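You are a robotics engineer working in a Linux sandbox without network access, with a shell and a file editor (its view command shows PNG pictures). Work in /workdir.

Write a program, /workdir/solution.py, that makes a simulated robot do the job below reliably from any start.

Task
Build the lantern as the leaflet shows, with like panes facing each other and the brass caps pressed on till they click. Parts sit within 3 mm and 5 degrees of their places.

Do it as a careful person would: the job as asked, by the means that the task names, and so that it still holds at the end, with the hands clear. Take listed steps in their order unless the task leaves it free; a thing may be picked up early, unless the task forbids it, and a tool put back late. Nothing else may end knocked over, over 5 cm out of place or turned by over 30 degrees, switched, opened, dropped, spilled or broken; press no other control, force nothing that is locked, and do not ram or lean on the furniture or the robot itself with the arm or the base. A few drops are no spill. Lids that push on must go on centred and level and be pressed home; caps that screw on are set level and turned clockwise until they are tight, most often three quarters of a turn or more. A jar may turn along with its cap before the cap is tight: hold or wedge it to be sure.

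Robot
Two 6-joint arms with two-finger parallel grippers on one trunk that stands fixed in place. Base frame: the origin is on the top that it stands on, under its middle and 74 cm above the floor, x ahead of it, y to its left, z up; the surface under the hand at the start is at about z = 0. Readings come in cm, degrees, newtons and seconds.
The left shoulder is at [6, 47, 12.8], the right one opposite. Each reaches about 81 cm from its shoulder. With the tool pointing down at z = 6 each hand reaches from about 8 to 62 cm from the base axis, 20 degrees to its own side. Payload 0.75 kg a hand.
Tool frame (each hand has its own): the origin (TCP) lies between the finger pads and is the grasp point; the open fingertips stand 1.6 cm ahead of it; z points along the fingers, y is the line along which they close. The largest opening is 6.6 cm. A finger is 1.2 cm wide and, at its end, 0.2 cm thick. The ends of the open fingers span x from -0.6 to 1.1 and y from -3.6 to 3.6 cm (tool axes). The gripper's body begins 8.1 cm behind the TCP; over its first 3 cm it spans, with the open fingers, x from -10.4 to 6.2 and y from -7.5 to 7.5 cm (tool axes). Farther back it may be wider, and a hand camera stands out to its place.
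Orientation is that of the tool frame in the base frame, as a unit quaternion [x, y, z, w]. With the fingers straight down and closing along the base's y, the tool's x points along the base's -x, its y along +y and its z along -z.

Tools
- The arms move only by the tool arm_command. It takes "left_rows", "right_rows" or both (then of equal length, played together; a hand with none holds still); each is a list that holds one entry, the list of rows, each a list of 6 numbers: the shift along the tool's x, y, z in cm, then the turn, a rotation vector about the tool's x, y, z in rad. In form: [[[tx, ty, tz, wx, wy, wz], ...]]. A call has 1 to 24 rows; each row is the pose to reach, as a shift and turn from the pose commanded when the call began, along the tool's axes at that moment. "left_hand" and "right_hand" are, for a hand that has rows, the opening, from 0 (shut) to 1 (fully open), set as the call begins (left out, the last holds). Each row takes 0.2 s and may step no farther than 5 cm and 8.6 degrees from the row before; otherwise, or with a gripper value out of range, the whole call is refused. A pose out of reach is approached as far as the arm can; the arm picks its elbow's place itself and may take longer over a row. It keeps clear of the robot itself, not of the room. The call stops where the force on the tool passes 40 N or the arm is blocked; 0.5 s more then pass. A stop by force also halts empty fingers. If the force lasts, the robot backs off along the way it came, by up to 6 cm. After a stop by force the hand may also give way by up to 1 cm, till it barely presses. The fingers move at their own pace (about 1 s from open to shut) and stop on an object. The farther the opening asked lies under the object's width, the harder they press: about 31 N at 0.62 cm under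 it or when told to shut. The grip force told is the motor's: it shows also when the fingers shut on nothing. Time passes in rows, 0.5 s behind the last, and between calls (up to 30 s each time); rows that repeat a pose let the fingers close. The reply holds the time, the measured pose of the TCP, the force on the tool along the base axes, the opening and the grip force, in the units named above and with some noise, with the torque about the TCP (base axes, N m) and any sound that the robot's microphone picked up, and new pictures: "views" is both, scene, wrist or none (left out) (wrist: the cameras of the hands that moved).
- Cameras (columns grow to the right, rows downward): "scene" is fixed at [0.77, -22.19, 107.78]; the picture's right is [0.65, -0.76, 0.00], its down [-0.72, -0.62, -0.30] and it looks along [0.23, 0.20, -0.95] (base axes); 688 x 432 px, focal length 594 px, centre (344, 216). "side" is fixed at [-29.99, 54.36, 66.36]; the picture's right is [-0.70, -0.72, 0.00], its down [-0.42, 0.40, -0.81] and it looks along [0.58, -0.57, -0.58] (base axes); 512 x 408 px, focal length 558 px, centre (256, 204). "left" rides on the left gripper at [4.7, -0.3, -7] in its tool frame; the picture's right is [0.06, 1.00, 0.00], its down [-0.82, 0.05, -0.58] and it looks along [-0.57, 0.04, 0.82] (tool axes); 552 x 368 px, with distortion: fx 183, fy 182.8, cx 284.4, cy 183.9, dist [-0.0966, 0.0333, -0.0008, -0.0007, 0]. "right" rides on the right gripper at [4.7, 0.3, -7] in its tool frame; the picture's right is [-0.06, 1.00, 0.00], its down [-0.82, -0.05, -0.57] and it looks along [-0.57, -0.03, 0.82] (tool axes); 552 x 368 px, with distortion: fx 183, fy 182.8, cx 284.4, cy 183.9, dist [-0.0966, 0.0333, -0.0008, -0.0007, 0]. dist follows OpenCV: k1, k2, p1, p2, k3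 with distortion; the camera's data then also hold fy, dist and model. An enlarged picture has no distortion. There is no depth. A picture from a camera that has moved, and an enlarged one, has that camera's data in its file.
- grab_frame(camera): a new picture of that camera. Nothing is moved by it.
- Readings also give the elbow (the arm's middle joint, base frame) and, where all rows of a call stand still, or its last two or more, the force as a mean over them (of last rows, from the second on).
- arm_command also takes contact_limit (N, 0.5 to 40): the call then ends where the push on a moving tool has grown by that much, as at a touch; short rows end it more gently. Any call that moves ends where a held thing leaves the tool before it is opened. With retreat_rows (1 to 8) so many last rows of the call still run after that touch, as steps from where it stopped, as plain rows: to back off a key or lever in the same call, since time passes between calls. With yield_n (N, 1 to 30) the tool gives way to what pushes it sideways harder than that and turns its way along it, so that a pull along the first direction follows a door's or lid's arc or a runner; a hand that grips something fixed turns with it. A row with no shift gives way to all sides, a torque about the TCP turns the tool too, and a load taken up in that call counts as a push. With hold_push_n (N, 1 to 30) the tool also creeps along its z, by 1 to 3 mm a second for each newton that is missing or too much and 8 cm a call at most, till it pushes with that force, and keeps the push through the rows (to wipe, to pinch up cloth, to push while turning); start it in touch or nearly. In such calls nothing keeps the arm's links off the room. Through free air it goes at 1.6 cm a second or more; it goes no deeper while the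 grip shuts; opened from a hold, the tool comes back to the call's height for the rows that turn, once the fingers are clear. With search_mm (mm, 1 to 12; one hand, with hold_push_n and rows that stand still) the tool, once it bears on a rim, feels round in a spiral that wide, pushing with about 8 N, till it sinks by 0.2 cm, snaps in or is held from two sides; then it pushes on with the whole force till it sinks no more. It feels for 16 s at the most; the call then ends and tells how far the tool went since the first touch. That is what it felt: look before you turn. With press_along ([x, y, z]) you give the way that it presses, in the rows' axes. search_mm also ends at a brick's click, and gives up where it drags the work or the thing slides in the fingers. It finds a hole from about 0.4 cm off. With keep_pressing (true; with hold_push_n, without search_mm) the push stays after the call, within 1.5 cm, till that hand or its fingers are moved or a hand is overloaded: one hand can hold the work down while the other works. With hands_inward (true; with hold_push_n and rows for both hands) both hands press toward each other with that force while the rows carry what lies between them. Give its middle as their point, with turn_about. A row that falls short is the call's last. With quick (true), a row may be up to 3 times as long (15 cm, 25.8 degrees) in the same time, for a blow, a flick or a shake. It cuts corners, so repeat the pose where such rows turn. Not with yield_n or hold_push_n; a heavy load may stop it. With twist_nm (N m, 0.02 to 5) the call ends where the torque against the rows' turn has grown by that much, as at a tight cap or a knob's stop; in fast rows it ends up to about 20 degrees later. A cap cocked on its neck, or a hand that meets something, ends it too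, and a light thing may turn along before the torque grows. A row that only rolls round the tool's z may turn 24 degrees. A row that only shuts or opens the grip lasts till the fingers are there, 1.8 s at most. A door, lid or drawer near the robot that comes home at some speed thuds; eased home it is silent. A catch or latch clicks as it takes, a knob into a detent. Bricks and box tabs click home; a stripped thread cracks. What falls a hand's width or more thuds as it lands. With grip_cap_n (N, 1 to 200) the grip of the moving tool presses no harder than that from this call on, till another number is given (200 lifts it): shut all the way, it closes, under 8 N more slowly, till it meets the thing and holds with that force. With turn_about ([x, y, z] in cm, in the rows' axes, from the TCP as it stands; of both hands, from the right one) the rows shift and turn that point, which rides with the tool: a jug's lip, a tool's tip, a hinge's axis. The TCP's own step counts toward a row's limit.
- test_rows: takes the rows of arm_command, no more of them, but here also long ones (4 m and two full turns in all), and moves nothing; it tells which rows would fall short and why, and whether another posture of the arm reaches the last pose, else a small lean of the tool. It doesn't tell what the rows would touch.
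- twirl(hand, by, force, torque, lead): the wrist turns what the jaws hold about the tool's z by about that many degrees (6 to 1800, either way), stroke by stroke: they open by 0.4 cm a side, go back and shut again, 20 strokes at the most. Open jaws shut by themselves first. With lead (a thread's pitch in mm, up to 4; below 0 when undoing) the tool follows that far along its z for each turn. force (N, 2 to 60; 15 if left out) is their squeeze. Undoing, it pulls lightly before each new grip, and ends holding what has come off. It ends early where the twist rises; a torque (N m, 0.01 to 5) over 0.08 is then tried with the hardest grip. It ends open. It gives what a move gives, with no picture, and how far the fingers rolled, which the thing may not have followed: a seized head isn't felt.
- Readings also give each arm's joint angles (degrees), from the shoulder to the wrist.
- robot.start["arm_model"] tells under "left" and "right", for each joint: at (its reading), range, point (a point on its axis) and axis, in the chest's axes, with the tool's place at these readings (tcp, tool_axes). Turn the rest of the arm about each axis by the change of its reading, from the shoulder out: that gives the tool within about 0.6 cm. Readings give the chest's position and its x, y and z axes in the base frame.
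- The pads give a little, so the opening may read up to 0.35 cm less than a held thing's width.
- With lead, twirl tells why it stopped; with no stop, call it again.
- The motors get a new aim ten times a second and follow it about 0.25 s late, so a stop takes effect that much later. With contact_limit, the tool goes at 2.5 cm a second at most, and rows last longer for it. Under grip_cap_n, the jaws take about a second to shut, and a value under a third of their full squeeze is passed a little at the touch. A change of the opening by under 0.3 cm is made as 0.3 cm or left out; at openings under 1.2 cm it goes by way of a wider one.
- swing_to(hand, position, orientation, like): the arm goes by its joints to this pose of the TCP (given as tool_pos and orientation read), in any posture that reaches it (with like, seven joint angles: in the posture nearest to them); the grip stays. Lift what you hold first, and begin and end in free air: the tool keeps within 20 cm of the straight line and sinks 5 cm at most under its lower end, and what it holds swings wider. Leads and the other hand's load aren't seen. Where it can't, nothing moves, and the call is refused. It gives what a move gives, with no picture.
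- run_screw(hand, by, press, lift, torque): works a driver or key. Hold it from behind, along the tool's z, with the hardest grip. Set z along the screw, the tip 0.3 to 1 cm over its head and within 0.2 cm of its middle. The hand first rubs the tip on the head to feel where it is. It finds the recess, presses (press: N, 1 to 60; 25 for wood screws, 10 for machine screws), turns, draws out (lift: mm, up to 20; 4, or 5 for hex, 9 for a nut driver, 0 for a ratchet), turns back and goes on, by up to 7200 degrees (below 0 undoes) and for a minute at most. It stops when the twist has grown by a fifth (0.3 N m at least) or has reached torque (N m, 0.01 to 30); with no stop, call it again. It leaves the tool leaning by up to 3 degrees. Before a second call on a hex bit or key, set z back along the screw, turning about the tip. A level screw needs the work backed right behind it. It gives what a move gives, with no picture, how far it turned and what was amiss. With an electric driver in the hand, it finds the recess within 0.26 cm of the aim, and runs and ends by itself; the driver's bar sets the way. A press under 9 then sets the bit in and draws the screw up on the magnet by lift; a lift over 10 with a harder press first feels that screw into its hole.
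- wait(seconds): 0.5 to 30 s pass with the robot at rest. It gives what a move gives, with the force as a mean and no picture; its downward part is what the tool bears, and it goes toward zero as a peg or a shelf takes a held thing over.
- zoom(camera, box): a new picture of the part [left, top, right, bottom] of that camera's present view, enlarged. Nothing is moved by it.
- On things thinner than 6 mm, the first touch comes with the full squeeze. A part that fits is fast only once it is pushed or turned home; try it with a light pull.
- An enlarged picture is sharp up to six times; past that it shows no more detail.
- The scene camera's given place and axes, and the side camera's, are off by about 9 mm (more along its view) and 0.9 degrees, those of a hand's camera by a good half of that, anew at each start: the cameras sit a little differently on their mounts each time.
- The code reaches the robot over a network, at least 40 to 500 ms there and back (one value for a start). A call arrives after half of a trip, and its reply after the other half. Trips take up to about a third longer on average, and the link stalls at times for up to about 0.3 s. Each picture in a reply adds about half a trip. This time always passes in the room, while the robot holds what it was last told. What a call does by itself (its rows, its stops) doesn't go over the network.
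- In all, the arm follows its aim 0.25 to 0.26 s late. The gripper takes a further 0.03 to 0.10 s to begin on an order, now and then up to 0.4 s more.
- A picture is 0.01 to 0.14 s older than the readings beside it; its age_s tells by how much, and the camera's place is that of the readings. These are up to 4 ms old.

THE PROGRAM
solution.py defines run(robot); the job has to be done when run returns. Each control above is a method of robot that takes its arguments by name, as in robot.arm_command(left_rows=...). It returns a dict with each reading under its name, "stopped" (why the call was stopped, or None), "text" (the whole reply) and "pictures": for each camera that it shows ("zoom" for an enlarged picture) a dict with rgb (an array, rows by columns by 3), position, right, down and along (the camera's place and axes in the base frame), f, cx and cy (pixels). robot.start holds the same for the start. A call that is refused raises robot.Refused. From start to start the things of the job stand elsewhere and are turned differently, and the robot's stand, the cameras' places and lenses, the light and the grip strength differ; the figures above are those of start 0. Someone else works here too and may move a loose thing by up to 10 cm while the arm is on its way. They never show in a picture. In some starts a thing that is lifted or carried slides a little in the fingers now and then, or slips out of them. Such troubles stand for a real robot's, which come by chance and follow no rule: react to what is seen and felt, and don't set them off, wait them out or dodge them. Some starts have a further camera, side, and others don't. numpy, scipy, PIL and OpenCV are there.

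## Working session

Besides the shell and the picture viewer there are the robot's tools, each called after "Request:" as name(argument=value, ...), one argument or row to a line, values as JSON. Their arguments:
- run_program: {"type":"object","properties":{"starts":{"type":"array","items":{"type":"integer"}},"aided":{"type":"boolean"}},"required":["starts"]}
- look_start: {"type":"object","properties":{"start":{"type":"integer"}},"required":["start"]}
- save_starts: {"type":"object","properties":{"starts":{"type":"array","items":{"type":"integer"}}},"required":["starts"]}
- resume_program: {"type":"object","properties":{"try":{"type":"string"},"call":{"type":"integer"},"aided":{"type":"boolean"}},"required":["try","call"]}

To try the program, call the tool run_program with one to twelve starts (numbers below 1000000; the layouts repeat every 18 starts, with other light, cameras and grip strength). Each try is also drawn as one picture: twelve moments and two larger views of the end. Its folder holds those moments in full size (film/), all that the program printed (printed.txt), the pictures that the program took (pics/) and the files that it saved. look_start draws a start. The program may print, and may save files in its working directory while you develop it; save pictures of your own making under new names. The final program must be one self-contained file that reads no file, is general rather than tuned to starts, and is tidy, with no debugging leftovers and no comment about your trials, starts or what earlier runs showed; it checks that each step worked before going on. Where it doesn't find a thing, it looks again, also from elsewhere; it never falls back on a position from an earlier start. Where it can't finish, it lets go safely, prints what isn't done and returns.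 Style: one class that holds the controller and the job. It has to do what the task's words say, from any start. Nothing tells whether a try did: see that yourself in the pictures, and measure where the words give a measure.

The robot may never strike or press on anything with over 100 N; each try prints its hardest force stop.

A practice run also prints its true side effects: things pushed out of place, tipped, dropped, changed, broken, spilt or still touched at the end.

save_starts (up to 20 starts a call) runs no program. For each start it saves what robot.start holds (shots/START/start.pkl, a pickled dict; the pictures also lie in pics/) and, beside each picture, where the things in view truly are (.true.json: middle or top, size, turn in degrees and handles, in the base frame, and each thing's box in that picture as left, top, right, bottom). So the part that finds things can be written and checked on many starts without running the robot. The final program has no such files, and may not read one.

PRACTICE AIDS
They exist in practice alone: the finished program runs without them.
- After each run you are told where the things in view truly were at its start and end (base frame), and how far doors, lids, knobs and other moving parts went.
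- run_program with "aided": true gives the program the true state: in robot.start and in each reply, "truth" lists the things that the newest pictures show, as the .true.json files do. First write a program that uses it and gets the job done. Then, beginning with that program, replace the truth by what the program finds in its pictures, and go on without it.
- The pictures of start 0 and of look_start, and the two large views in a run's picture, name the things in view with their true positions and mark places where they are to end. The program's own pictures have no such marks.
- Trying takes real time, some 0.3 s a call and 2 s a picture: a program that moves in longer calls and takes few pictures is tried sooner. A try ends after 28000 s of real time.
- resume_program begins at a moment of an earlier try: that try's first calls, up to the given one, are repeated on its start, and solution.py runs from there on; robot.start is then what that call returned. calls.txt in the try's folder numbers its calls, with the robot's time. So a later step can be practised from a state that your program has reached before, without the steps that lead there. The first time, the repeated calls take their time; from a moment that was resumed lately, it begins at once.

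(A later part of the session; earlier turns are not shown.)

```bash
cd /workdir; grep -v -E "cam (left|right)|grooved post \[..\.., (13|20|26|15|21|28)|pane" v/dump.txt | sed -n '75,400p' | sed -e 's/\[1.8, 1.8, 2.0\]//; s/\[4.0, 4.0, 5.9\]//; s/\[7.4, 7.4, 4.2\]//' | cut -c1-150
```

```text
   cam side [-21.7  44.  116.3] [ 0.43 -0.39 -0.81] 560.5 (408, 512) None
   battery candle [28.3, 6.3, 4.4]  30.0 0 [1.4, 7.3] 
   brass cap [17.4, -5.2, 1.0]  -121.0 0 [0.0, 2.0] 
   brass cap [23.0, -13.3, 2.4]  17.0 0 [1.4, 3.4] 
   brass cap [44.4, -5.0, 2.4]  99.0 0 [1.4, 3.4] 
   brass cap [47.6, -39.4, 2.4]  -97.0 0 [1.4, 3.4] 
   grooved post [42.0, 8.5, 8.8] [2.2, 2.2, 14.4] -90.0 0 [1.6, 16.0] 
   lantern base [33.5, -8.0, 2.9] [14.0, 14.0, 2.6] -90.0 0 [1.6, 4.2] 
   lantern lid [28.9, -39.8, 3.5]  -56.0 0 [1.4, 5.6] 
   lantern top frame [28.0, 20.0, 3.0] [13.6, 13.6, 1.4] -90.0 0 [2.3, 3.7] 
== start 7 ['scene', 'right', 'left', 'side'] [35.27, 4.06, 23.39] [29.79, -19.25, 28.76] [-0.01, -0.0, 12.8] sh [6.0, 47.0, 0.0] [6.0, -47.0, 0.0]
   cam scene [ -7.6 -15.7 112.4] [ 0.25  0.04 -0.97] 538.4 (432, 688) None
   cam side [-19.2  52.4  80.5] [ 0.41 -0.57 -0.71] 540.0 (408, 512) None
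   battery candle [9.8, -0.8, 3.0]  45.0 0 [0.0, 5.9] 
   brass cap [9.7, -30.3, 1.0]  112.0 0 [0.0, 2.0] 
   brass cap [11.2, -35.4, 1.0]  148.0 0 [0.0, 2.0] 
   brass cap [17.6, -33.6, 2.4]  125.0 0 [1.4, 3.4] 
   brass cap [39.1, -20.9, 2.4]  59.0 0 [1.4, 3.4] 
   grooved post [37.0, 8.5, 8.8] [2.2, 2.2, 14.4] -90.0 0 [1.6, 16.0] 
   lantern base [28.5, -8.0, 2.9] [14.0, 14.0, 2.6] -90.0 0 [1.6, 4.2] 
   lantern lid [38.9, -49.7, 3.0]  168.0 22 [-0.6, 6.5] 
   lantern top frame [23.0, 20.0, 3.0] [13.6, 13.6, 1.4] -90.0 0 [2.3, 3.7] 
== start 8 ['scene', 'right', 'left', 'side'] [35.04, 5.29, 23.44] [27.59, -22.26, 32.37] [-0.01, 0.01, 12.8] sh [6.0, 47.0, 0.0] [6.0, -47.0, 0.0]
   cam scene [ 10.8 -26.3 141.4] [ 0.09  0.17 -0.98] 593.5 (432, 688) None
   cam side [ -42.7 -122.   118.6] [ 0.4   0.68 -0.62] 560.5 (408, 512) None
   battery candle [14.2, -16.1, 4.4]  -111.0 0 [1.4, 7.3] 
   brass cap [17.9, -9.8, 2.4]  -1.0 0 [1.4, 3.4] 
   brass cap [29.0, -32.7, 2.4]  -44.0 0 [1.4, 3.4] 
   brass cap [29.4, 10.7, 2.4]  -47.0 0 [1.4, 3.4] 
   brass cap [45.6, -36.3, 1.0]  120.0 0 [0.0, 2.0] 
   grooved post [37.0, 8.5, 8.8] [2.2, 2.2, 14.4] -90.0 0 [1.6, 16.0] 
   lantern base [28.5, -8.0, 2.9] [14.0, 14.0, 2.6] -90.0 0 [1.6, 4.2] 
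   lantern lid [11.8, -33.3, 2.9]  -169.0 19 [-0.5, 6.3] 
   lantern top frame [23.0, 20.0, 3.0] [13.6, 13.6, 1.4] -90.0 0 [2.3, 3.7] 
== start 9 ['scene', 'right', 'left', 'side'] [32.15, 14.95, 23.55] [32.93, -13.02, 23.59] [-0.0, -0.0, 12.8] sh [6.0, 47.0, 0.0] [6.0, -47.0, 0.0]
   cam scene [ -3.4 -11.2 109.5] [ 0.31  0.11 -0.94] 593.5 (432, 688) None
   cam side [-39.7 -91.   95.7] [ 0.46  0.64 -0.61] 560.5 (408, 512) None
   battery candle [10.1, 3.4, 3.0]  -49.0 0 [0.0, 5.9] 
   brass cap [12.2, -17.5, 1.0]  -13.0 0 [0.0, 2.0] 
   brass cap [18.0, -0.9, 2.4]  6.0 0 [1.4, 3.4] 
   brass cap [22.0, -22.6, 2.4]  14.0 0 [1.4, 3.4] 
   brass cap [36.2, -44.8, 1.0]  125.0 0 [0.0, 2.0] 
   grooved post [37.0, 33.0, 8.8] [2.2, 2.2, 14.4] -90.0 0 [1.6, 16.0] 
   lantern base [28.5, -3.0, 2.9] [14.0, 14.0, 2.6] -90.0 0 [1.6, 4.2] 
   lantern lid [24.5, -37.9, 3.5]  -144.0 0 [1.4, 5.6] 
   lantern top frame [23.0, 25.0, 3.0] [13.6, 13.6, 1.4] -90.0 0 [2.3, 3.7] 
== start 10 ['scene', 'right', 'left', 'side'] [31.14, 16.93, 23.58] [32.87, -13.21, 23.56] [-0.0, -0.0, 12.8] sh [6.0, 47.0, 0.0] [6.0, -47.0, 0.0]
   cam scene [ 28.2 -23.8 102.9] [-0.03  0.22 -0.98] 409.8 (432, 688) None
   cam side [ 1.7 46.8 84.8] [ 0.27 -0.49 -0.83] 527.6 (408, 512) None
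   battery candle [27.9, 13.6, 4.4]  134.0 0 [1.4, 7.3] 
   brass cap [9.1, -18.8, 0.9]  -79.0 90 [-0.2, 1.9] 
   brass cap [21.0, -42.2, 2.4]  147.0 0 [1.4, 3.4] 
   brass cap [39.1, 5.6, 2.4]  177.0 0 [1.4, 3.4] 
   brass cap [46.3, -26.7, 1.0]  -75.0 0 [0.0, 2.0] 
   grooved post [37.0, 33.0, 8.8] [2.2, 2.2, 14.4] -90.0 0 [1.6, 16.0] 
   lantern base [28.5, -3.0, 2.9] [14.0, 14.0, 2.6] -90.0 0 [1.6, 4.2] 
   lantern lid [11.1, -31.5, 2.8]  86.0 16 [-0.3, 5.9] 
   lantern top frame [23.0, 25.0, 3.0] [13.6, 13.6, 1.4] -90.0 0 [2.3, 3.7] 
== start 11 ['scene', 'right', 'left', 'side'] [34.48, 8.2, 23.42] [30.75, -17.7, 29.41] [-0.01, -0.01, 12.8] sh [6.0, 47.0, 0.0] [6.0, -47.0, 0.0]
   cam scene [ 56.   -2.  106.9] [-0.32 -0.03 -0.95] 549.2 (432, 688) None
   cam side [ -66.1 -114.1  110.2] [ 0.58  0.6  -0.55] 560.5 (408, 512) None
   battery candle [21.6, -2.1, 4.4]  -148.0 0 [1.4, 7.3] 
   brass cap [33.8, -30.6, 2.4]  174.0 0 [1.4, 3.4] 
   brass cap [36.3, -13.1, 2.5]  -126.0 9 [1.3, 3.7] 
   brass cap [45.7, -45.0, 1.0]  -135.0 0 [0.0, 2.0] 
   brass cap [49.5, -32.0, 1.0]  -111.0 0 [0.0, 2.0] 
   grooved post [42.0, 33.0, 8.8] [2.2, 2.2, 14.4] -90.0 0 [1.6, 16.0] 
   lantern base [33.5, -3.0, 2.9] [14.0, 14.0, 2.6] -90.0 0 [1.6, 4.2] 
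   lantern lid [13.6, -14.6, 2.1]  97.0 0 [0.0, 4.2] 
   lantern top frame [28.0, 25.0, 3.0] [13.6, 13.6, 1.4] -90.0 0 [2.3, 3.7] 
== start 12 ['scene', 'right', 'left', 'side'] [27.21, 9.99, 28.31] [31.54, -16.21, 26.54] [-0.01, 0.0, 12.8] sh [6.0, 47.0, 0.0] [6.0, -47.0, 0.0]
   cam scene [ -9.8 -13.1 103.4] [ 0.33  0.16 -0.93] 593.5 (432, 688) None
   cam side [-13.4  68.3 112.2] [ 0.3  -0.53 -0.79] 560.5 (408, 512) None
   battery candle [17.4, 4.7, 4.5]  93.0 3 [1.4, 7.5] 
   brass cap [11.4, -2.3, 1.0]  -123.0 0 [0.0, 2.0] 
   brass cap [25.4, -47.6, 0.9]  168.0 89 [-0.4, 2.1] 
   brass cap [27.0, -31.9, 2.4]  -27.0 0 [1.4, 3.4] 
   brass cap [28.1, -25.2, 2.4]  178.0 0 [1.4, 3.4] 
   grooved post [37.0, 33.0, 8.8] [2.2, 2.2, 14.4] -90.0 0 [1.6, 16.0] 
   lantern base [28.5, -3.0, 2.9] [14.0, 14.0, 2.6] -90.0 0 [1.6, 4.2] 
   lantern lid [9.4, -18.4, 2.1]  -169.0 0 [0.0, 4.2] 
   lantern top frame [23.0, 25.0, 3.0] [13.6, 13.6, 1.4] -90.0 0 [2.3, 3.7] 
== start 13 ['scene', 'right', 'left', 'side'] [33.91, 10.28, 26.01] [32.25, -14.59, 23.54] [0.0, -0.01, 12.8] sh [6.0, 47.0, 0.0] [6.0, -47.0, 0.0]
   cam scene [ -6.9 -27.8 106.7] [ 0.33  0.2  -0.92] 593.5 (432, 688) None
   cam side [  54.8 -109.8   92.7] [-0.23  0.73 -0.65] 560.5 (408, 512) None
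   battery candle [15.1, -7.8, 3.0]  -64.0 0 [0.0, 5.9] 
   brass cap [13.5, -32.0, 0.9]  86.0 90 [-0.2, 1.9] 
   brass cap [23.7, -6.6, 2.5]  -40.0 12 [1.3, 3.8] 
   brass cap [26.3, 4.7, 2.4]  80.0 0 [1.4, 3.4] 
   brass cap [50.0, -44.5, 1.0]  -168.0 0 [0.0, 2.0] 
   grooved post [42.0, 8.5, 8.8] [2.2, 2.2, 14.4] -90.0 0 [1.6, 16.0] 
   lantern base [33.5, -8.0, 2.9] [14.0, 14.0, 2.6] -90.0 0 [1.6, 4.2] 
   lantern lid [26.1, -43.4, 3.5]  -106.0 0 [1.4, 5.6] 
   lantern top frame [28.0, 20.0, 3.0] [13.6, 13.6, 1.4] -90.0 0 [2.3, 3.7] 
== start 14 ['scene', 'right', 'left', 'side'] [34.73, 7.07, 23.42] [28.32, -21.25, 31.76] [-0.02, -0.01, 12.81] sh [6.0, 47.0, 0.0] [6.0, -47.0, 0.0]
   cam scene [ 58.    1.8 105.7] [-0.32 -0.1  -0.94] 505.4 (432, 688) None
   cam side [-3.4 40.5 93.6] [ 0.37 -0.45 -0.81] 482.3 (408, 512) None
   battery candle [19.7, -5.1, 3.0]  -178.0 0 [0.0, 5.9] 
   brass cap [19.4, -13.0, 1.0]  88.0 0 [0.0, 2.0] 
   brass cap [21.0, -26.2, 1.0]  5.0 0 [0.0, 2.0] 
   brass cap [23.1, -12.0, 1.0]  177.0 0 [0.0, 2.0] 
   brass cap [45.2, -45.4, 1.0]  60.0 0 [0.0, 2.0] 
   grooved post [47.0, 33.0, 8.8] [2.2, 2.2, 14.4] -90.0 0 [1.6, 16.0] 
   lantern base [38.5, -3.0, 2.9] [14.0, 14.0, 2.6] -90.0 0 [1.6, 4.2] 
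   lantern lid [25.9, -37.1, 3.5]  -127.0 0 [1.4, 5.6] 
   lantern top frame [33.0, 25.0, 3.0] [13.6, 13.6, 1.4] -90.0 0 [2.3, 3.7] 
== start 15 ['scene', 'right', 'left', 'side'] [33.66, 11.01, 23.49] [33.41, -11.75, 23.46] [0.0, 0.01, 12.8] sh [6.0, 47.0, 0.0] [6.0, -47.0, 0.0]
   cam scene [ -8.7 -18.1 104.5] [ 0.34  0.13 -0.93] 593.5 (432, 688) None
   cam side [-33.   47.4  64.8] [ 0.66 -0.5  -0.56] 530.4 (408, 512) None
   battery candle [29.7, 12.2, 4.4]  36.0 0 [1.4, 7.3] 
   brass cap [17.3, -37.7, 2.4]  56.0 0 [1.4, 3.4] 
   brass cap [24.9, -26.3, 2.4]  -22.0 0 [1.4, 3.4] 
   brass cap [28.9, -27.4, 2.4]  -22.0 0 [1.4, 3.4] 
   grooved post [37.0, 33.0, 8.8] [2.2, 2.2, 14.4] -90.0 0 [1.6, 16.0] 
   lantern base [28.5, -3.0, 2.9] [14.0, 14.0, 2.6] -90.0 0 [1.6, 4.2] 
   lantern lid [31.9, -46.3, 2.4]  117.0 6 [-0.2, 5.0] 
   lantern parts board [28.5, -3.0, 1.6] [80.0, 29.0, 3.2] -90.0 0 [0.0, 3.2] 
   lantern top frame [23.0, 25.0, 3.0] [13.6, 13.6, 1.4] -90.0 0 [2.3, 3.7] 
== start 16 ['scene', 'right', 'left', 'side'] [33.93, 10.28, 23.48] [42.4, -34.66, 23.62] [0.0, 0.01, 12.8] sh [6.0, 47.0, 0.0] [6.0, -47.0, 0.0]
   cam scene [ 4.910e+01 -1.000e-01  1.104e+02] [-0.19 -0.05 -0.98] 519.5 (432, 688) None
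   cam side [ 3.5 47.4 88.9] [ 0.31 -0.54 -0.78] 481.2 (408, 512) None
   battery candle [30.2, -21.1, 4.4]  -48.0 0 [1.4, 7.3] 
   brass cap [24.4, -20.9, 2.4]  78.0 0 [1.4, 3.4] 
   brass cap [28.5, -3.6, 2.5]  -45.0 10 [1.3, 3.7] 
   brass cap [41.5, 10.1, 2.4]  -42.0 0 [1.4, 3.4] 
   brass cap [49.4, -48.5, 0.9]  1.0 90 [-0.2, 1.9] 
   grooved post [47.0, 33.0, 8.8] [2.2, 2.2, 14.4] -90.0 0 [1.6, 16.0] 
   lantern base [38.5, -3.0, 2.9] [14.0, 14.0, 2.6] -90.0 0 [1.6, 4.2] 
   lantern lid [22.9, -37.8, 3.2]  -103.0 29 [-0.8, 7.2] 
   lantern top frame [33.0, 25.0, 3.0] [13.6, 13.6, 1.4] -90.0 0 [2.3, 3.7] 
== start 17 ['scene', 'right', 'left', 'side'] [30.88, 73.61, 22.22] [34.1, -9.52, 23.51] [0.01, 0.01, 12.78] sh [6.0, 47.0, 0.0] [6.0, -47.0, 0.0]
   cam scene [ -9.4  11.2 118.5] [ 0.33 -0.14 -0.93] 593.5 (432, 688) None
   cam side [51.9 86.6 92.6] [-0.23 -0.72 -0.65] 560.5 (408, 512) None
   battery candle [53.0, 17.0, 2.0]  93.0 90 [-0.4, 4.3] 
   brass cap [18.0, -28.0, 0.9]  -89.0 90 [-0.4, 2.1] 
   brass cap [28.9, 2.2, 2.5]  88.0 8 [1.4, 3.6] 
   brass cap [44.7, -11.9, 2.4]  14.0 0 [1.4, 3.4] 
   brass cap [47.4, -4.8, 2.4]  162.0 0 [1.4, 3.4] 
   grooved post [42.0, 8.5, 8.8] [2.2, 2.2, 14.4] -90.0 0 [1.6, 16.0] 
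   lantern base [33.5, -8.0, 2.9] [14.0, 14.0, 2.6] -90.0 0 [1.6, 4.2] 
   lantern lid [23.5, -44.0, 3.5]  167.0 0 [1.4, 5.6] 
   lantern top frame [28.0, 20.0, 3.0] [13.6, 13.6, 1.4] -90.0 0 [2.3, 3.7] 
```

View /workdir/v/scenes0.png

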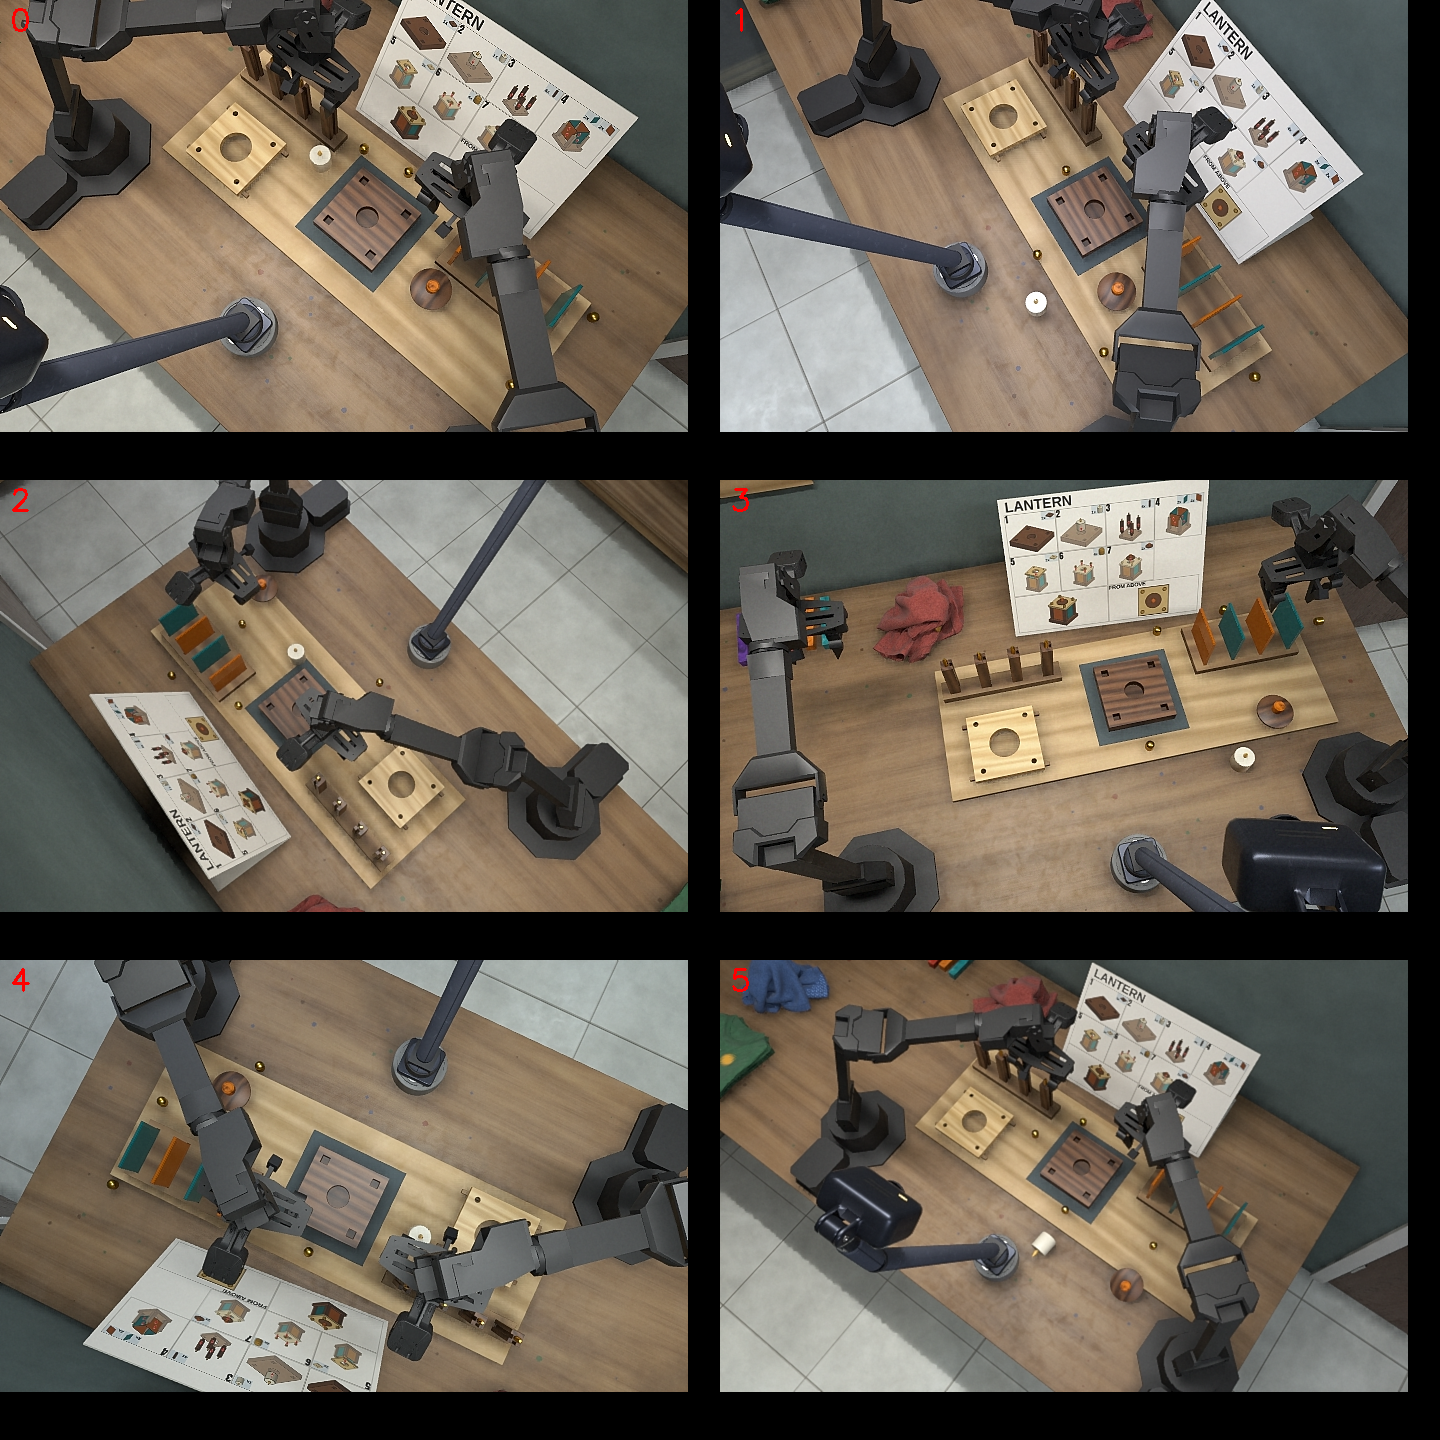

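```bash
cd /workdir; cat > solution.py <<'E'
import numpy as np, cv2, pickle
def run(robot):
    def z(cam, box, name):
        r = robot.zoom(camera=cam, box=box)
        p = r['pictures']['zoom']
        print(name, {k:(v if k!='rgb' else v.shape) for k,v in p.items()})
        cv2.imwrite(name+'.png', p['rgb'][:,:,::-1])
    z('scene',[270,0,500,160],'leaf')
    z('scene',[275,15,390,87],'leaf_a')
    z('scene',[380,0,495,72],'leaf_b')
    z('scene',[280,65,395,137],'leaf_c')
    z('scene',[370,65,485,137],'leaf_d')
    z('scene',[215,152,345,232],'posts')
    z('scene',[355,165,485,265],'base')
    z('scene',[455,105,595,195],'panes')
    z('scene',[230,220,345,305],'top')
    z('scene',[495,205,605,300],'lid')
    print(robot.start.get('truth'))
E
```

```text
(no output)
```

Request:
run_program(
  starts=[3],
  aided=true,
)

```text
start 3: the program ran to its end; ended at 2 s after 10 calls; force stops 0; side effects: none; picture: runs/002_start3/film.png
truly, at the start (base frame, cm): battery candle middle [15.1, -25.4, 3.0], turned 6.0 degrees; grooved post middle [42.0, 28.0, 8.8], turned -90.0 degrees; grooved post middle [42.0, 21.5, 8.8], turned -90.0 degrees; grooved post middle [42.0, 15.0, 8.8], turned -90.0 degrees; grooved post middle [42.0, 8.5, 8.8], turned -90.0 degrees; orange resin pane middle [41.0, -24.5, 6.6], turned 0.0 degrees; teal resin pane middle [41.0, -30.7, 6.6], turned 0.0 degrees; orange resin pane middle [41.0, -36.9, 6.6], turned 0.0 degrees; teal resin pane middle [41.0, -43.1, 6.6], turned 0.0 degrees; lantern top frame middle [28.0, 20.0, 3.0], turned -90.0 degrees; lantern lid middle [23.5, -35.4, 3.5], turned -80.0 degrees; brass cap middle [47.3, -17.1, 2.4], turned 148.0 degrees; brass cap middle [42.9, -53.4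, 0.9], turned -2.0 degrees; brass cap middle [21.8, -8.3, 2.4], turned 104.0 degrees; brass cap middle [50.2, -33.7, 1.0], turned -104.0 degrees; lantern base middle [33.5, -8.0, 2.9], turned -90.0 degrees
truly, at the end (base frame, cm): battery candle middle [15.1, -25.4, 3.0], turned 6.0 degrees; grooved post middle [42.0, 28.0, 8.8], turned -90.0 degrees; grooved post middle [42.0, 21.5, 8.8], turned -90.0 degrees; grooved post middle [42.0, 15.0, 8.8], turned -90.0 degrees; grooved post middle [42.0, 8.5, 8.8], turned -90.0 degrees; orange resin pane middle [41.0, -24.5, 6.6], turned 0.0 degrees; teal resin pane middle [41.0, -30.7, 6.6], turned 0.0 degrees; orange resin pane middle [41.0, -36.9, 6.6], turned 0.0 degrees; teal resin pane middle [41.0, -43.1, 6.6], turned 0.0 degrees; lantern top frame middle [28.0, 20.0, 3.0], turned -90.0 degrees; lantern lid middle [23.5, -35.4, 3.5], turned -80.0 degrees; brass cap middle [47.3, -17.1, 2.4], turned 148.0 degrees; brass cap middle [42.9, -53.4, 0.9], turned -2.0 degrees; brass cap middle [21.8, -8.3, 2.4], turned 104.0 degrees; brass cap middle [50.2, -33.7, 1.0], turned -104.0 degrees; lantern base middle [33.5, -8.0, 2.9], turned -90.0 degrees
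rray([ 0.4137, -0.0872, -0.9062]), 'f': 3016.1, 'cx': 631.2, 'cy': -20.3, 'age_s': 0.079, 'rgb': (432, 688, 3)}
lid {'position': array([-14.11,  16.81, 112.93]), 'right': array([-0.2062, -0.9785,  0.    ]), 'down': array([-0.8867,  0.1869, -0.4228]), 'along': array([ 0.4137, -0.0872, -0.9062]), 'f': 2698.7, 'cx': -592.8, 'cy': 50.0, 'age_s': 0.089, 'rgb': (432, 688, 3)}
[{'name': 'battery candle', 'centre': [15.1, -25.4, 3.0], 'size': [4.0, 4.0, 5.9], 'yaw': 6.0, 'tilt': 0, 'foot_top_z': [0.0, 5.9]}, {'name': 'grooved post', 'centre': [42.0, 28.0, 8.8], 'size': [2.2, 2.2, 14.4], 'yaw': -90.0, 'tilt': 0, 'foot_top_z': [1.6, 16.0]}, {'name': 'grooved post', 'centre': [42.0, 21.5, 8.8], 'size': [2.2, 2.2, 14.4], 'yaw': -90.0, 'tilt': 0, 'foot_top_z': [1.6, 16.0]}, {'name': 'grooved post', 'centre': [42.0, 15.0, 8.8], 'size': [2.2, 2.2, 14.4], 'yaw': -90.0, 'tilt': 0, 'foot_top_z': [1.6, 16.0]}, {'name': 'grooved post', 'centre': [42.0, 8.5, 8.8], 'size': [2.2, 2.2, 14.4], 'yaw': -90.0, 'tilt': 0, 'foot_top_z': [1.6, 16.0]}, {'name': 'orange resin pane', 'centre': [41.0, -24.5, 6.6], 'size': [8.7, 0.6, 10.4], 'yaw': 0.0, 'tilt': 0, 'foot_top_z': [1.4, 11.8]}, {'name': 'teal resin pane', 'centre': [41.0, -30.7, 6.6], 'size': [8.7, 0.6, 10.4], 'yaw': 0.0, 'tilt': 0, 'foot_top_z': [1.4, 11.8]}, {'name': 'orange resin pane', 'centre': [41.0, -36.9, 6.6], 'size': [8.7, 0.6, 10.4], 'yaw': 0.0, 'tilt': 0, 'foot_top_z': [1.4, 11.8]}, {'name': 'teal resin pane', 'centre': [41.0, -43.1, 6.6], 'size': [8.7, 0.6, 10.4], 'yaw': 0.0, 'tilt': 0, 'foot_top_z': [1.4, 11.8]}, {'name': 'lantern top frame', 'centre': [28.0, 20.0, 3.0], 'size': [13.6, 13.6, 1.4], 'yaw': -90.0, 'tilt': 0, 'foot_top_z': [2.3, 3.7]}, {'name': 'lantern lid', 'centre': [23.5, -35.4, 3.5], 'size': [7.4, 7.4, 4.2], 'yaw':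 -80.0, 'tilt': 0, 'foot_top_z': [1.4, 5.6]}, {'name': 'brass cap', 'centre': [47.3, -17.1, 2.4], 'size': [1.8, 1.8, 2.0], 'yaw': 148.0, 'tilt': 0, 'foot_top_z': [1.4, 3.4]}, {'name': 'brass cap', 'centre': [42.9, -53.4, 0.9], 'size': [1.8, 1.8, 2.0], 'yaw': -2.0, 'tilt': 89, 'foot_top_z': [-0.4, 2.1]}, {'name': 'brass cap', 'centre': [21.8, -8.3, 2.4], 'size': [1.8, 1.8, 2.0], 'yaw': 104.0, 'tilt': 0, 'foot_top_z': [1.4, 3.4]}, {'name': 'brass cap', 'centre': [50.2, -33.7, 1.0], 'size': [1.8, 1.8, 2.0], 'yaw': -104.0, 'tilt': 0, 'foot_top_z': [0.0, 2.0]}, {'name': 'lantern base', 'centre': [33.5, -8.0, 2.9], 'size': [14.0, 14.0, 2.6], 'yaw': -90.0, 'tilt': 0, 'foot_top_z': [1.6, 4.2]}]
```

```bash
cd /workdir; ls -R runs/002_start3 | head -60; cd runs/002_start3; python3 -c "
import cv2,numpy as np
import glob
def L(n): 
    f=glob.glob('**/'+n+'.png',recursive=True)[0]
    return cv2.imread(f)
cv2.imwrite('/workdir/v/a.png',np.vstack([np.hstack([L('leaf_a'),L('leaf_b')]),np.hstack([L('leaf_c'),L('leaf_d')])]))
cv2.imwrite('/workdir/v/b.png',np.vstack([np.hstack([L('posts'),L('base')]),np.hstack([L('panes'),L('top')]),np.hstack([L('lid'),L('leaf')])]))
"
```

```text
runs/002_start3:
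base.png
calls.txt
film
film.png
leaf.png
leaf_a.png
leaf_b.png
leaf_c.png
leaf_d.png
lid.png
panes.png
pics
posts.png
printed.txt
solution.py
top.png

runs/002_start3/film:
00_0s.png
01_0s.png
02_0s.png
03_0s.png
04_0s.png
05_0s.png
06_2s.png
07_2s.png
08_2s.png
09_2s.png
10_2s.png
11_2s.png

runs/002_start3/pics:
000_left.json
000_left.png
000_right.json
000_right.png
000_scene.json
000_scene.png
000_side.json
000_side.png
001_zoom.json
001_zoom.png
002_zoom.json
002_zoom.png
003_zoom.json
003_zoom.png
004_zoom.json
004_zoom.png
005_zoom.json
005_zoom.png
006_zoom.json
006_zoom.png
007_zoom.json
007_zoom.png
008_zoom.json
008_zoom.png
009_zoom.json
009_zoom.png
010_zoom.json
```

View /workdir/v/a.png

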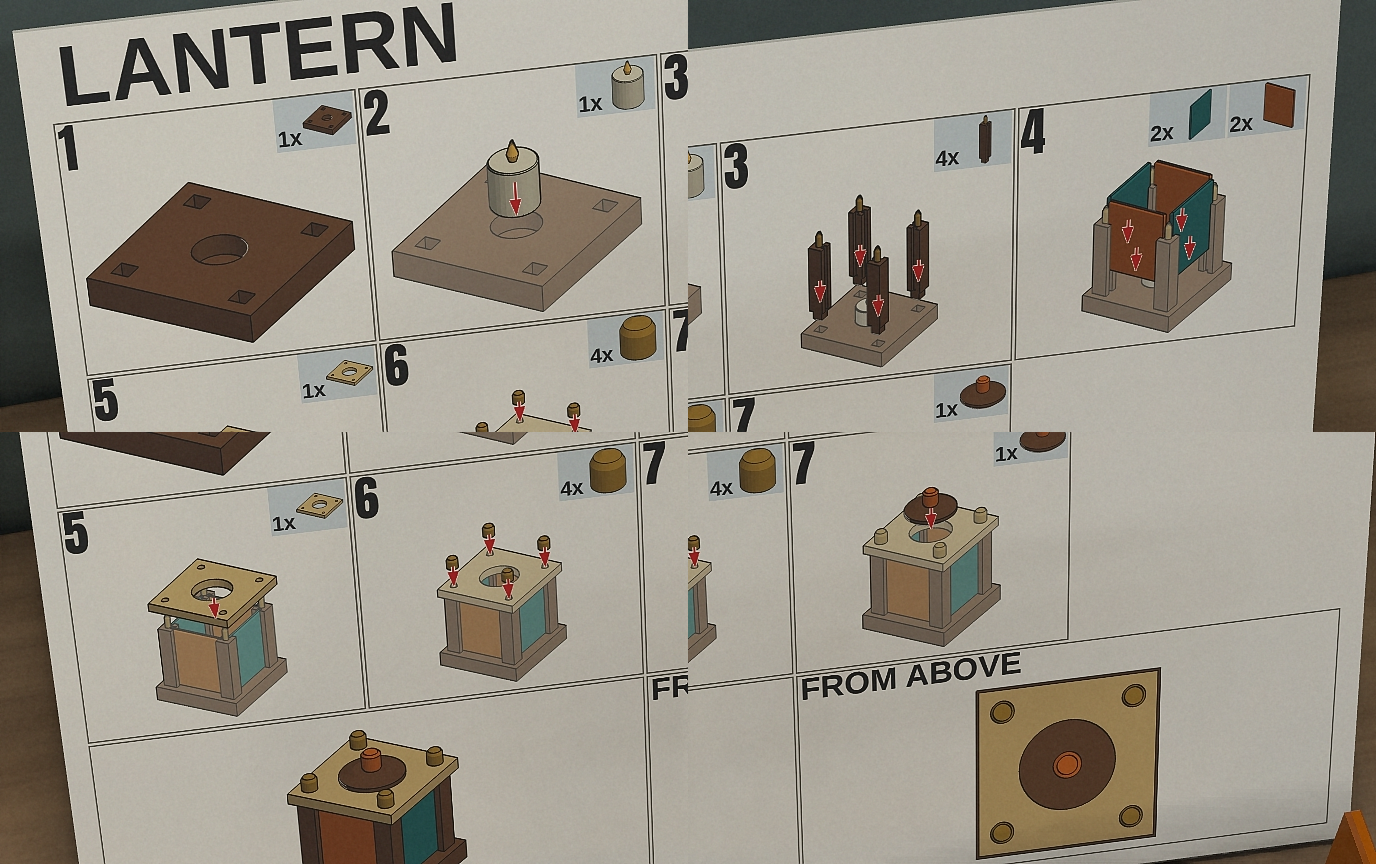

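View /workdir/v/b.png

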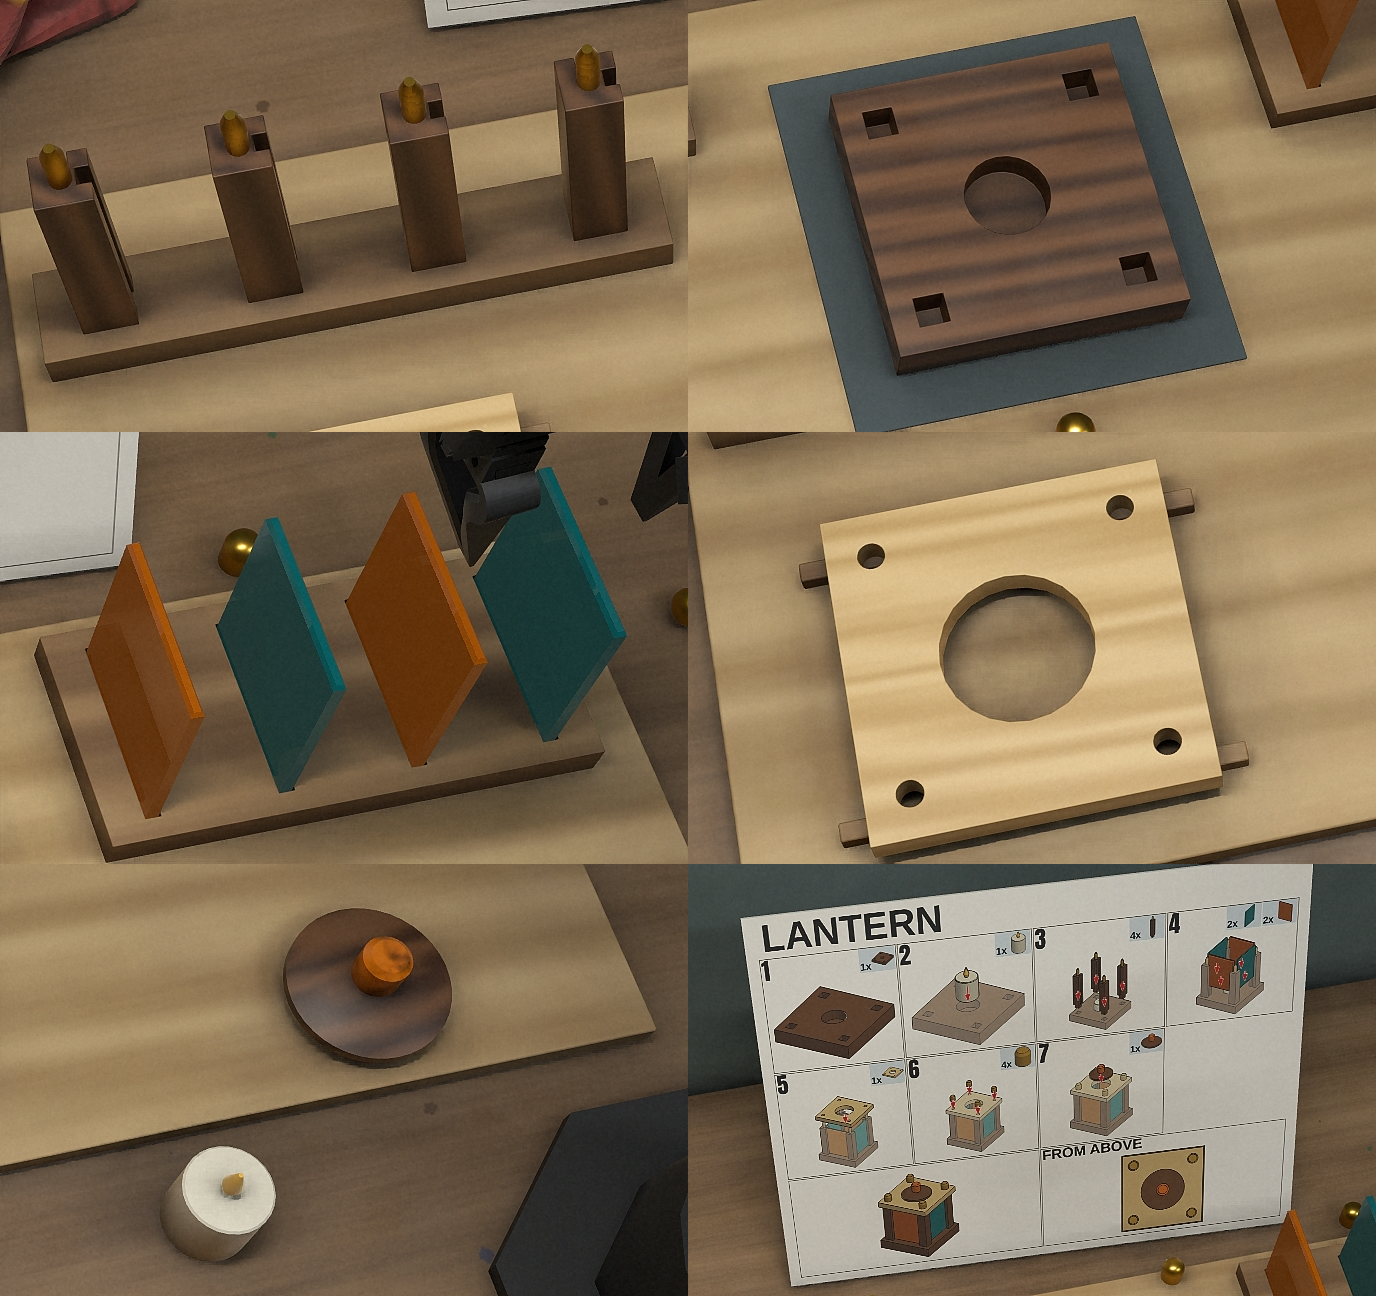

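```bash
cd /workdir; cat > exlib.py <<'E'
import numpy as np, cv2, pickle, os, time
from scipy.spatial.transform import Rotation as Rot
DOWN=np.array([[-1.,0,0],[0,1,0],[0,0,-1]])
def Rz(d): return Rot.from_euler('z',d,degrees=True).as_matrix()
def Ry(d): return Rot.from_euler('y',d,degrees=True).as_matrix()
def Rx(d): return Rot.from_euler('x',d,degrees=True).as_matrix()
class Ex:
    def __init__(s,robot):
        s.r=robot; s.last=robot.start; s.log=[]; s.n=0
        s.cmd={h:s.pose(h) for h in('left','right')}
        s.rec('start',robot.start)
    def pose(s,h):
        return np.array(s.last[h+'_tool_pos'],float), Rot.from_quat(s.last[h+'_orientation']).as_matrix()
    def rec(s,tag,r):
        if 'left_tool_pos' in r: s.last=r
        e={k:v for k,v in r.items() if k!='pictures'}
        e['tag']=tag; e['cmd']=dict(s.cmd); e['pictures']=r.get('pictures',{})
        e['read']={k:v for k,v in s.last.items() if k not in('pictures',)}
        s.log.append(e)
    def save(s): pickle.dump(s.log,open('log.pkl','wb'))
    def go(s,h,p,R,step=4.0,hold=0,tag='go',**kw):
        p=np.array(p,float)
        p0,R0=s.cmd[h]
        d=R0.T@(p-p0); w=Rot.from_matrix(R0.T@R).as_rotvec()
        n=int(max(1,np.ceil(np.linalg.norm(d)/step),np.ceil(np.degrees(np.linalg.norm(w))/8)))
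        assert n+hold<=24,n
        rows=[list(d*k/n)+list(w*k/n) for k in range(1,n+1)]
        rows+= [rows[-1]]*hold
        if 'hand' in kw: kw[h+'_hand']=kw.pop('hand')
        r=s.r.arm_command(**{h+'_rows':[[[float(x) for x in a] for a in rows]]},**kw)
        s.cmd[h]=(p,R)
        s.rec(tag,r)
        pm,Rm=s.pose(h)
        print(tag,h,'t=%.1f'%r['clock'],'cmd',np.round(p,2),'err',np.round(pm-p,2),'rot',np.round(Rot.from_matrix(Rm@R.T).as_rotvec(degrees=True),2),'F',r[h+'_wrist_force'],'w',r[h+'_width'],r['stopped'] or '')
        return r
    def zoom(s,cam,box,tag='zoom'):
        r=s.r.zoom(camera=cam,box=box); s.rec(tag,r); s.log[-1]['cam']=cam; s.log[-1]['box']=box
        return r['pictures']['zoom']
    def grab(s,cam,tag='grab'):
        r=s.r.grab_frame(camera=cam); s.rec(tag,r); s.log[-1]['cam']=cam
        return r['pictures'][cam]
E
cat > ex1.py <<'E'
def run(robot):
    print(os.getcwd(), os.path.exists('/workdir/exlib.py'))
    e=Ex(robot)
    B=np.array([28.5,-3,0])
    try:
      for h,sg in (('left',1),('right',-1)):
        o='right' if h=='left' else 'left'
        p,_=e.cmd[o]
        e.go(o,[p[0],p[1],28],DOWN); e.go(o,[26,-sg*38,28],DOWN)
        p,_=e.cmd[h]
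        e.go(h,[p[0],p[1],26],DOWN)
        r=e.go(h,B+[0,0,26],DOWN); 
        if h=='left': print(r['text'])
        for k,(dx,dy,z,yaw,ty,tx) in enumerate([(0,0,20,0,0,0),(-5,0,14,0,0,0),(-5,5,14,0,0,0),(-5,-5,14,0,0,0),(0,0,14,45,0,0),(0,0,14,90,0,0),(0,0,14,0,0,0),(0,0,14,-45,0,0),(0,0,14,-90,0,0),(-4,0,16,0,0,0),(-6,0,14,0,-25,0),(-2,0,14,0,20,0),(-4,4,14,0,0,-25),(-4,-4,14,0,0,25),(0,0,20,0,0,0)]):
            e.go(h,B+[dx,dy,z],Rz(yaw)@Ry(ty)@Rx(tx)@DOWN,hold=1)
            e.zoom(h,[100,0,468,245],tag='cal')
            if k==0: e.grab(h); e.zoom(h,[0,0,552,368]); print(e.log[-1]['text'])
        p,R=e.cmd[h]
        for ax in range(3):
            for d in [0.05]*6+[-0.05]*10+[0.2]*3:
                p=p.copy(); p[ax]+=d
                e.go(h,p,R,tag='step%d'%ax)
    finally: e.save()
E
cat exlib.py ex1.py > solution.py
```

```text
(no output)
```

Request:
run_program(
  starts=[0],
)

```text
start 0: the program ran to its end; ended at 212 s after 186 calls; force stops 0; side effects: none; picture: runs/003_start0/film.png
truly, at the start (base frame, cm): battery candle middle [31.7, 11.2, 4.4], turned 170.0 degrees; grooved post middle [37.0, 33.0, 8.8], turned -90.0 degrees; grooved post middle [37.0, 26.5, 8.8], turned -90.0 degrees; grooved post middle [37.0, 20.0, 8.8], turned -90.0 degrees; grooved post middle [37.0, 13.5, 8.8], turned -90.0 degrees; orange resin pane middle [36.0, -19.5, 6.6], turned 0.0 degrees; teal resin pane middle [36.0, -25.7, 6.6], turned 0.0 degrees; orange resin pane middle [36.0, -31.9, 6.6], turned 0.0 degrees; teal resin pane middle [36.0, -38.1, 6.6], turned 0.0 degrees; lantern top frame middle [23.0, 25.0, 3.0], turned -90.0 degrees; lantern lid middle [26.1, -19.9, 3.5], turned -175.0 degrees; brass cap middle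 [22.2, -40.4, 2.4], turned -150.0 degrees; brass cap middle [41.3, -44.7, 1.0], turned 62.0 degrees; brass cap middle [39.1, 6.7, 2.4], turned 16.0 degrees; brass cap middle [40.9, -2.8, 2.4], turned 50.0 degrees; lantern base middle [28.5, -3.0, 2.9], turned -90.0 degrees
truly, at the end (base frame, cm): battery candle middle [31.7, 11.2, 4.4], turned 170.0 degrees; grooved post middle [37.0, 33.0, 8.8], turned -90.0 degrees; grooved post middle [37.0, 26.5, 8.8], turned -90.0 degrees; grooved post middle [37.0, 20.0, 8.8], turned -90.0 degrees; grooved post middle [37.0, 13.5, 8.8], turned -90.0 degrees; orange resin pane middle [36.0, -19.5, 6.6], turned 0.0 degrees; teal resin pane middle [36.0, -25.7, 6.6], turned 0.0 degrees; orange resin pane middle [36.0, -31.9, 6.6], turned 0.0 degrees; teal resin pane middle [36.0, -38.1, 6.6], turned 0.0 degrees; lantern top frame middle [23.0, 25.0, 3.0], turned -90.0 degrees; lantern lid middle [26.1, -19.9, 3.5], turned -175.0 degrees; brass cap middle [22.2, -40.4, 2.4], turned -150.0 degrees; brass cap middle [41.3, -44.7, 1.0], turned 62.0 degrees; brass cap middle [39.1, 6.7, 2.4], turned 16.0 degrees; brass cap middle [40.9, -2.8, 2.4], turned 50.0 degrees; lantern base middle [28.5, -3.0, 2.9], turned -90.0 degrees
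6.59 
step1 right t=191.3 cmd [28.9 -2.8 20. ] err [ 0.73 -2.04 -0.85] rot [ 6.19  4.81 -1.26] F [-7.5, -11.7, -5.3] w 6.59 
step1 right t=192.3 cmd [28.9 -2.6 20. ] err [ 0.72 -2.09 -0.49] rot [ 6.54  4.59 -1.26] F [-7.6, -13.0, -5.7] w 6.59 
step2 right t=193.3 cmd [28.9  -2.6  20.05] err [ 0.76 -2.03 -0.59] rot [ 6.54  4.7  -1.15] F [-8.4, -14.1, -5.9] w 6.59 
step2 right t=194.4 cmd [28.9 -2.6 20.1] err [ 0.77 -2.02 -0.62] rot [ 6.54  4.7  -1.15] F [-6.8, -11.6, -6.4] w 6.59 
step2 right t=195.4 cmd [28.9  -2.6  20.15] err [ 0.77 -2.01 -0.66] rot [ 6.65  4.7  -1.15] F [-7.5, -11.3, -5.1] w 6.59 
step2 right t=196.4 cmd [28.9 -2.6 20.2] err [ 0.76 -2.02 -0.7 ] rot [ 6.54  4.7  -1.15] F [-6.2, -11.7, -5.8] w 6.59 
step2 right t=197.5 cmd [28.9  -2.6  20.25] err [ 0.73 -2.05 -0.72] rot [ 6.42  4.7  -1.15] F [-7.0, -13.4, -6.4] w 6.59 
step2 right t=198.5 cmd [28.9 -2.6 20.3] err [ 0.73 -2.03 -0.75] rot [ 6.42  4.7  -1.15] F [-7.5, -12.0, -5.3] w 6.59 
step2 right t=199.5 cmd [28.9  -2.6  20.25] err [ 0.73 -2.02 -0.69] rot [ 6.42  4.7  -1.15] F [-6.8, -11.5, -5.1] w 6.59 
step2 right t=200.5 cmd [28.9 -2.6 20.2] err [ 0.74 -2.02 -0.64] rot [ 6.42  4.7  -1.15] F [-3.2, -5.3, -2.2] w 6.59 
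step2 right t=201.5 cmd [28.9  -2.6  20.15] err [ 0.74 -2.01 -0.6 ] rot [ 6.42  4.7  -1.15] F [-1.3, -1.3, 1.8] w 6.59 
step2 right t=202.6 cmd [28.9 -2.6 20.1] err [ 0.75 -2.01 -0.56] rot [ 6.42  4.7  -1.15] F [-5.6, -8.4, -2.0] w 6.59 
step2 right t=203.6 cmd [28.9  -2.6  20.05] err [ 0.75 -1.98 -0.5 ] rot [ 6.54  4.7  -1.15] F [1.3, 2.3, 3.6] w 6.59 
step2 right t=204.6 cmd [28.9 -2.6 20. ] err [ 0.75 -1.98 -0.48] rot [ 6.54  4.7  -1.15] F [0.6, 1.3, 3.2] w 6.59 
step2 right t=205.7 cmd [28.9  -2.6  19.95] err [ 0.82 -1.92 -0.46] rot [ 6.66  4.59 -1.15] F [2.8, 3.7, 5.6] w 6.59 
step2 right t=206.7 cmd [28.9 -2.6 19.9] err [ 0.78 -1.95 -0.52] rot [ 6.66  4.59 -1.15] F [1.2, 3.2, 4.1] w 6.59 
step2 right t=207.9 cmd [28.9  -2.6  19.85] err [ 0.78 -1.96 -0.54] rot [ 6.53  4.59 -1.26] F [2.0, 4.4, 5.8] w 6.59 
step2 right t=208.9 cmd [28.9 -2.6 19.8] err [ 0.79 -1.95 -0.52] rot [ 6.53  4.59 -1.26] F [2.8, 3.4, 4.4] w 6.59 
step2 right t=209.9 cmd [28.9 -2.6 20. ] err [ 0.79 -1.94 -0.74] rot [ 6.53  4.59 -1.26] F [-2.1, -3.5, -0.6] w 6.59 
step2 right t=211.0 cmd [28.9 -2.6 20.2] err [ 0.75 -2.02 -0.93] rot [ 6.3   4.81 -1.15] F [-7.4, -10.7, -4.8] w 6.59 
step2 right t=212.0 cmd [28.9 -2.6 20.4] err [ 0.72 -2.02 -0.84] rot [ 6.3   4.81 -1.15] F [-7.8, -13.0, -6.4] w 6.59
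```

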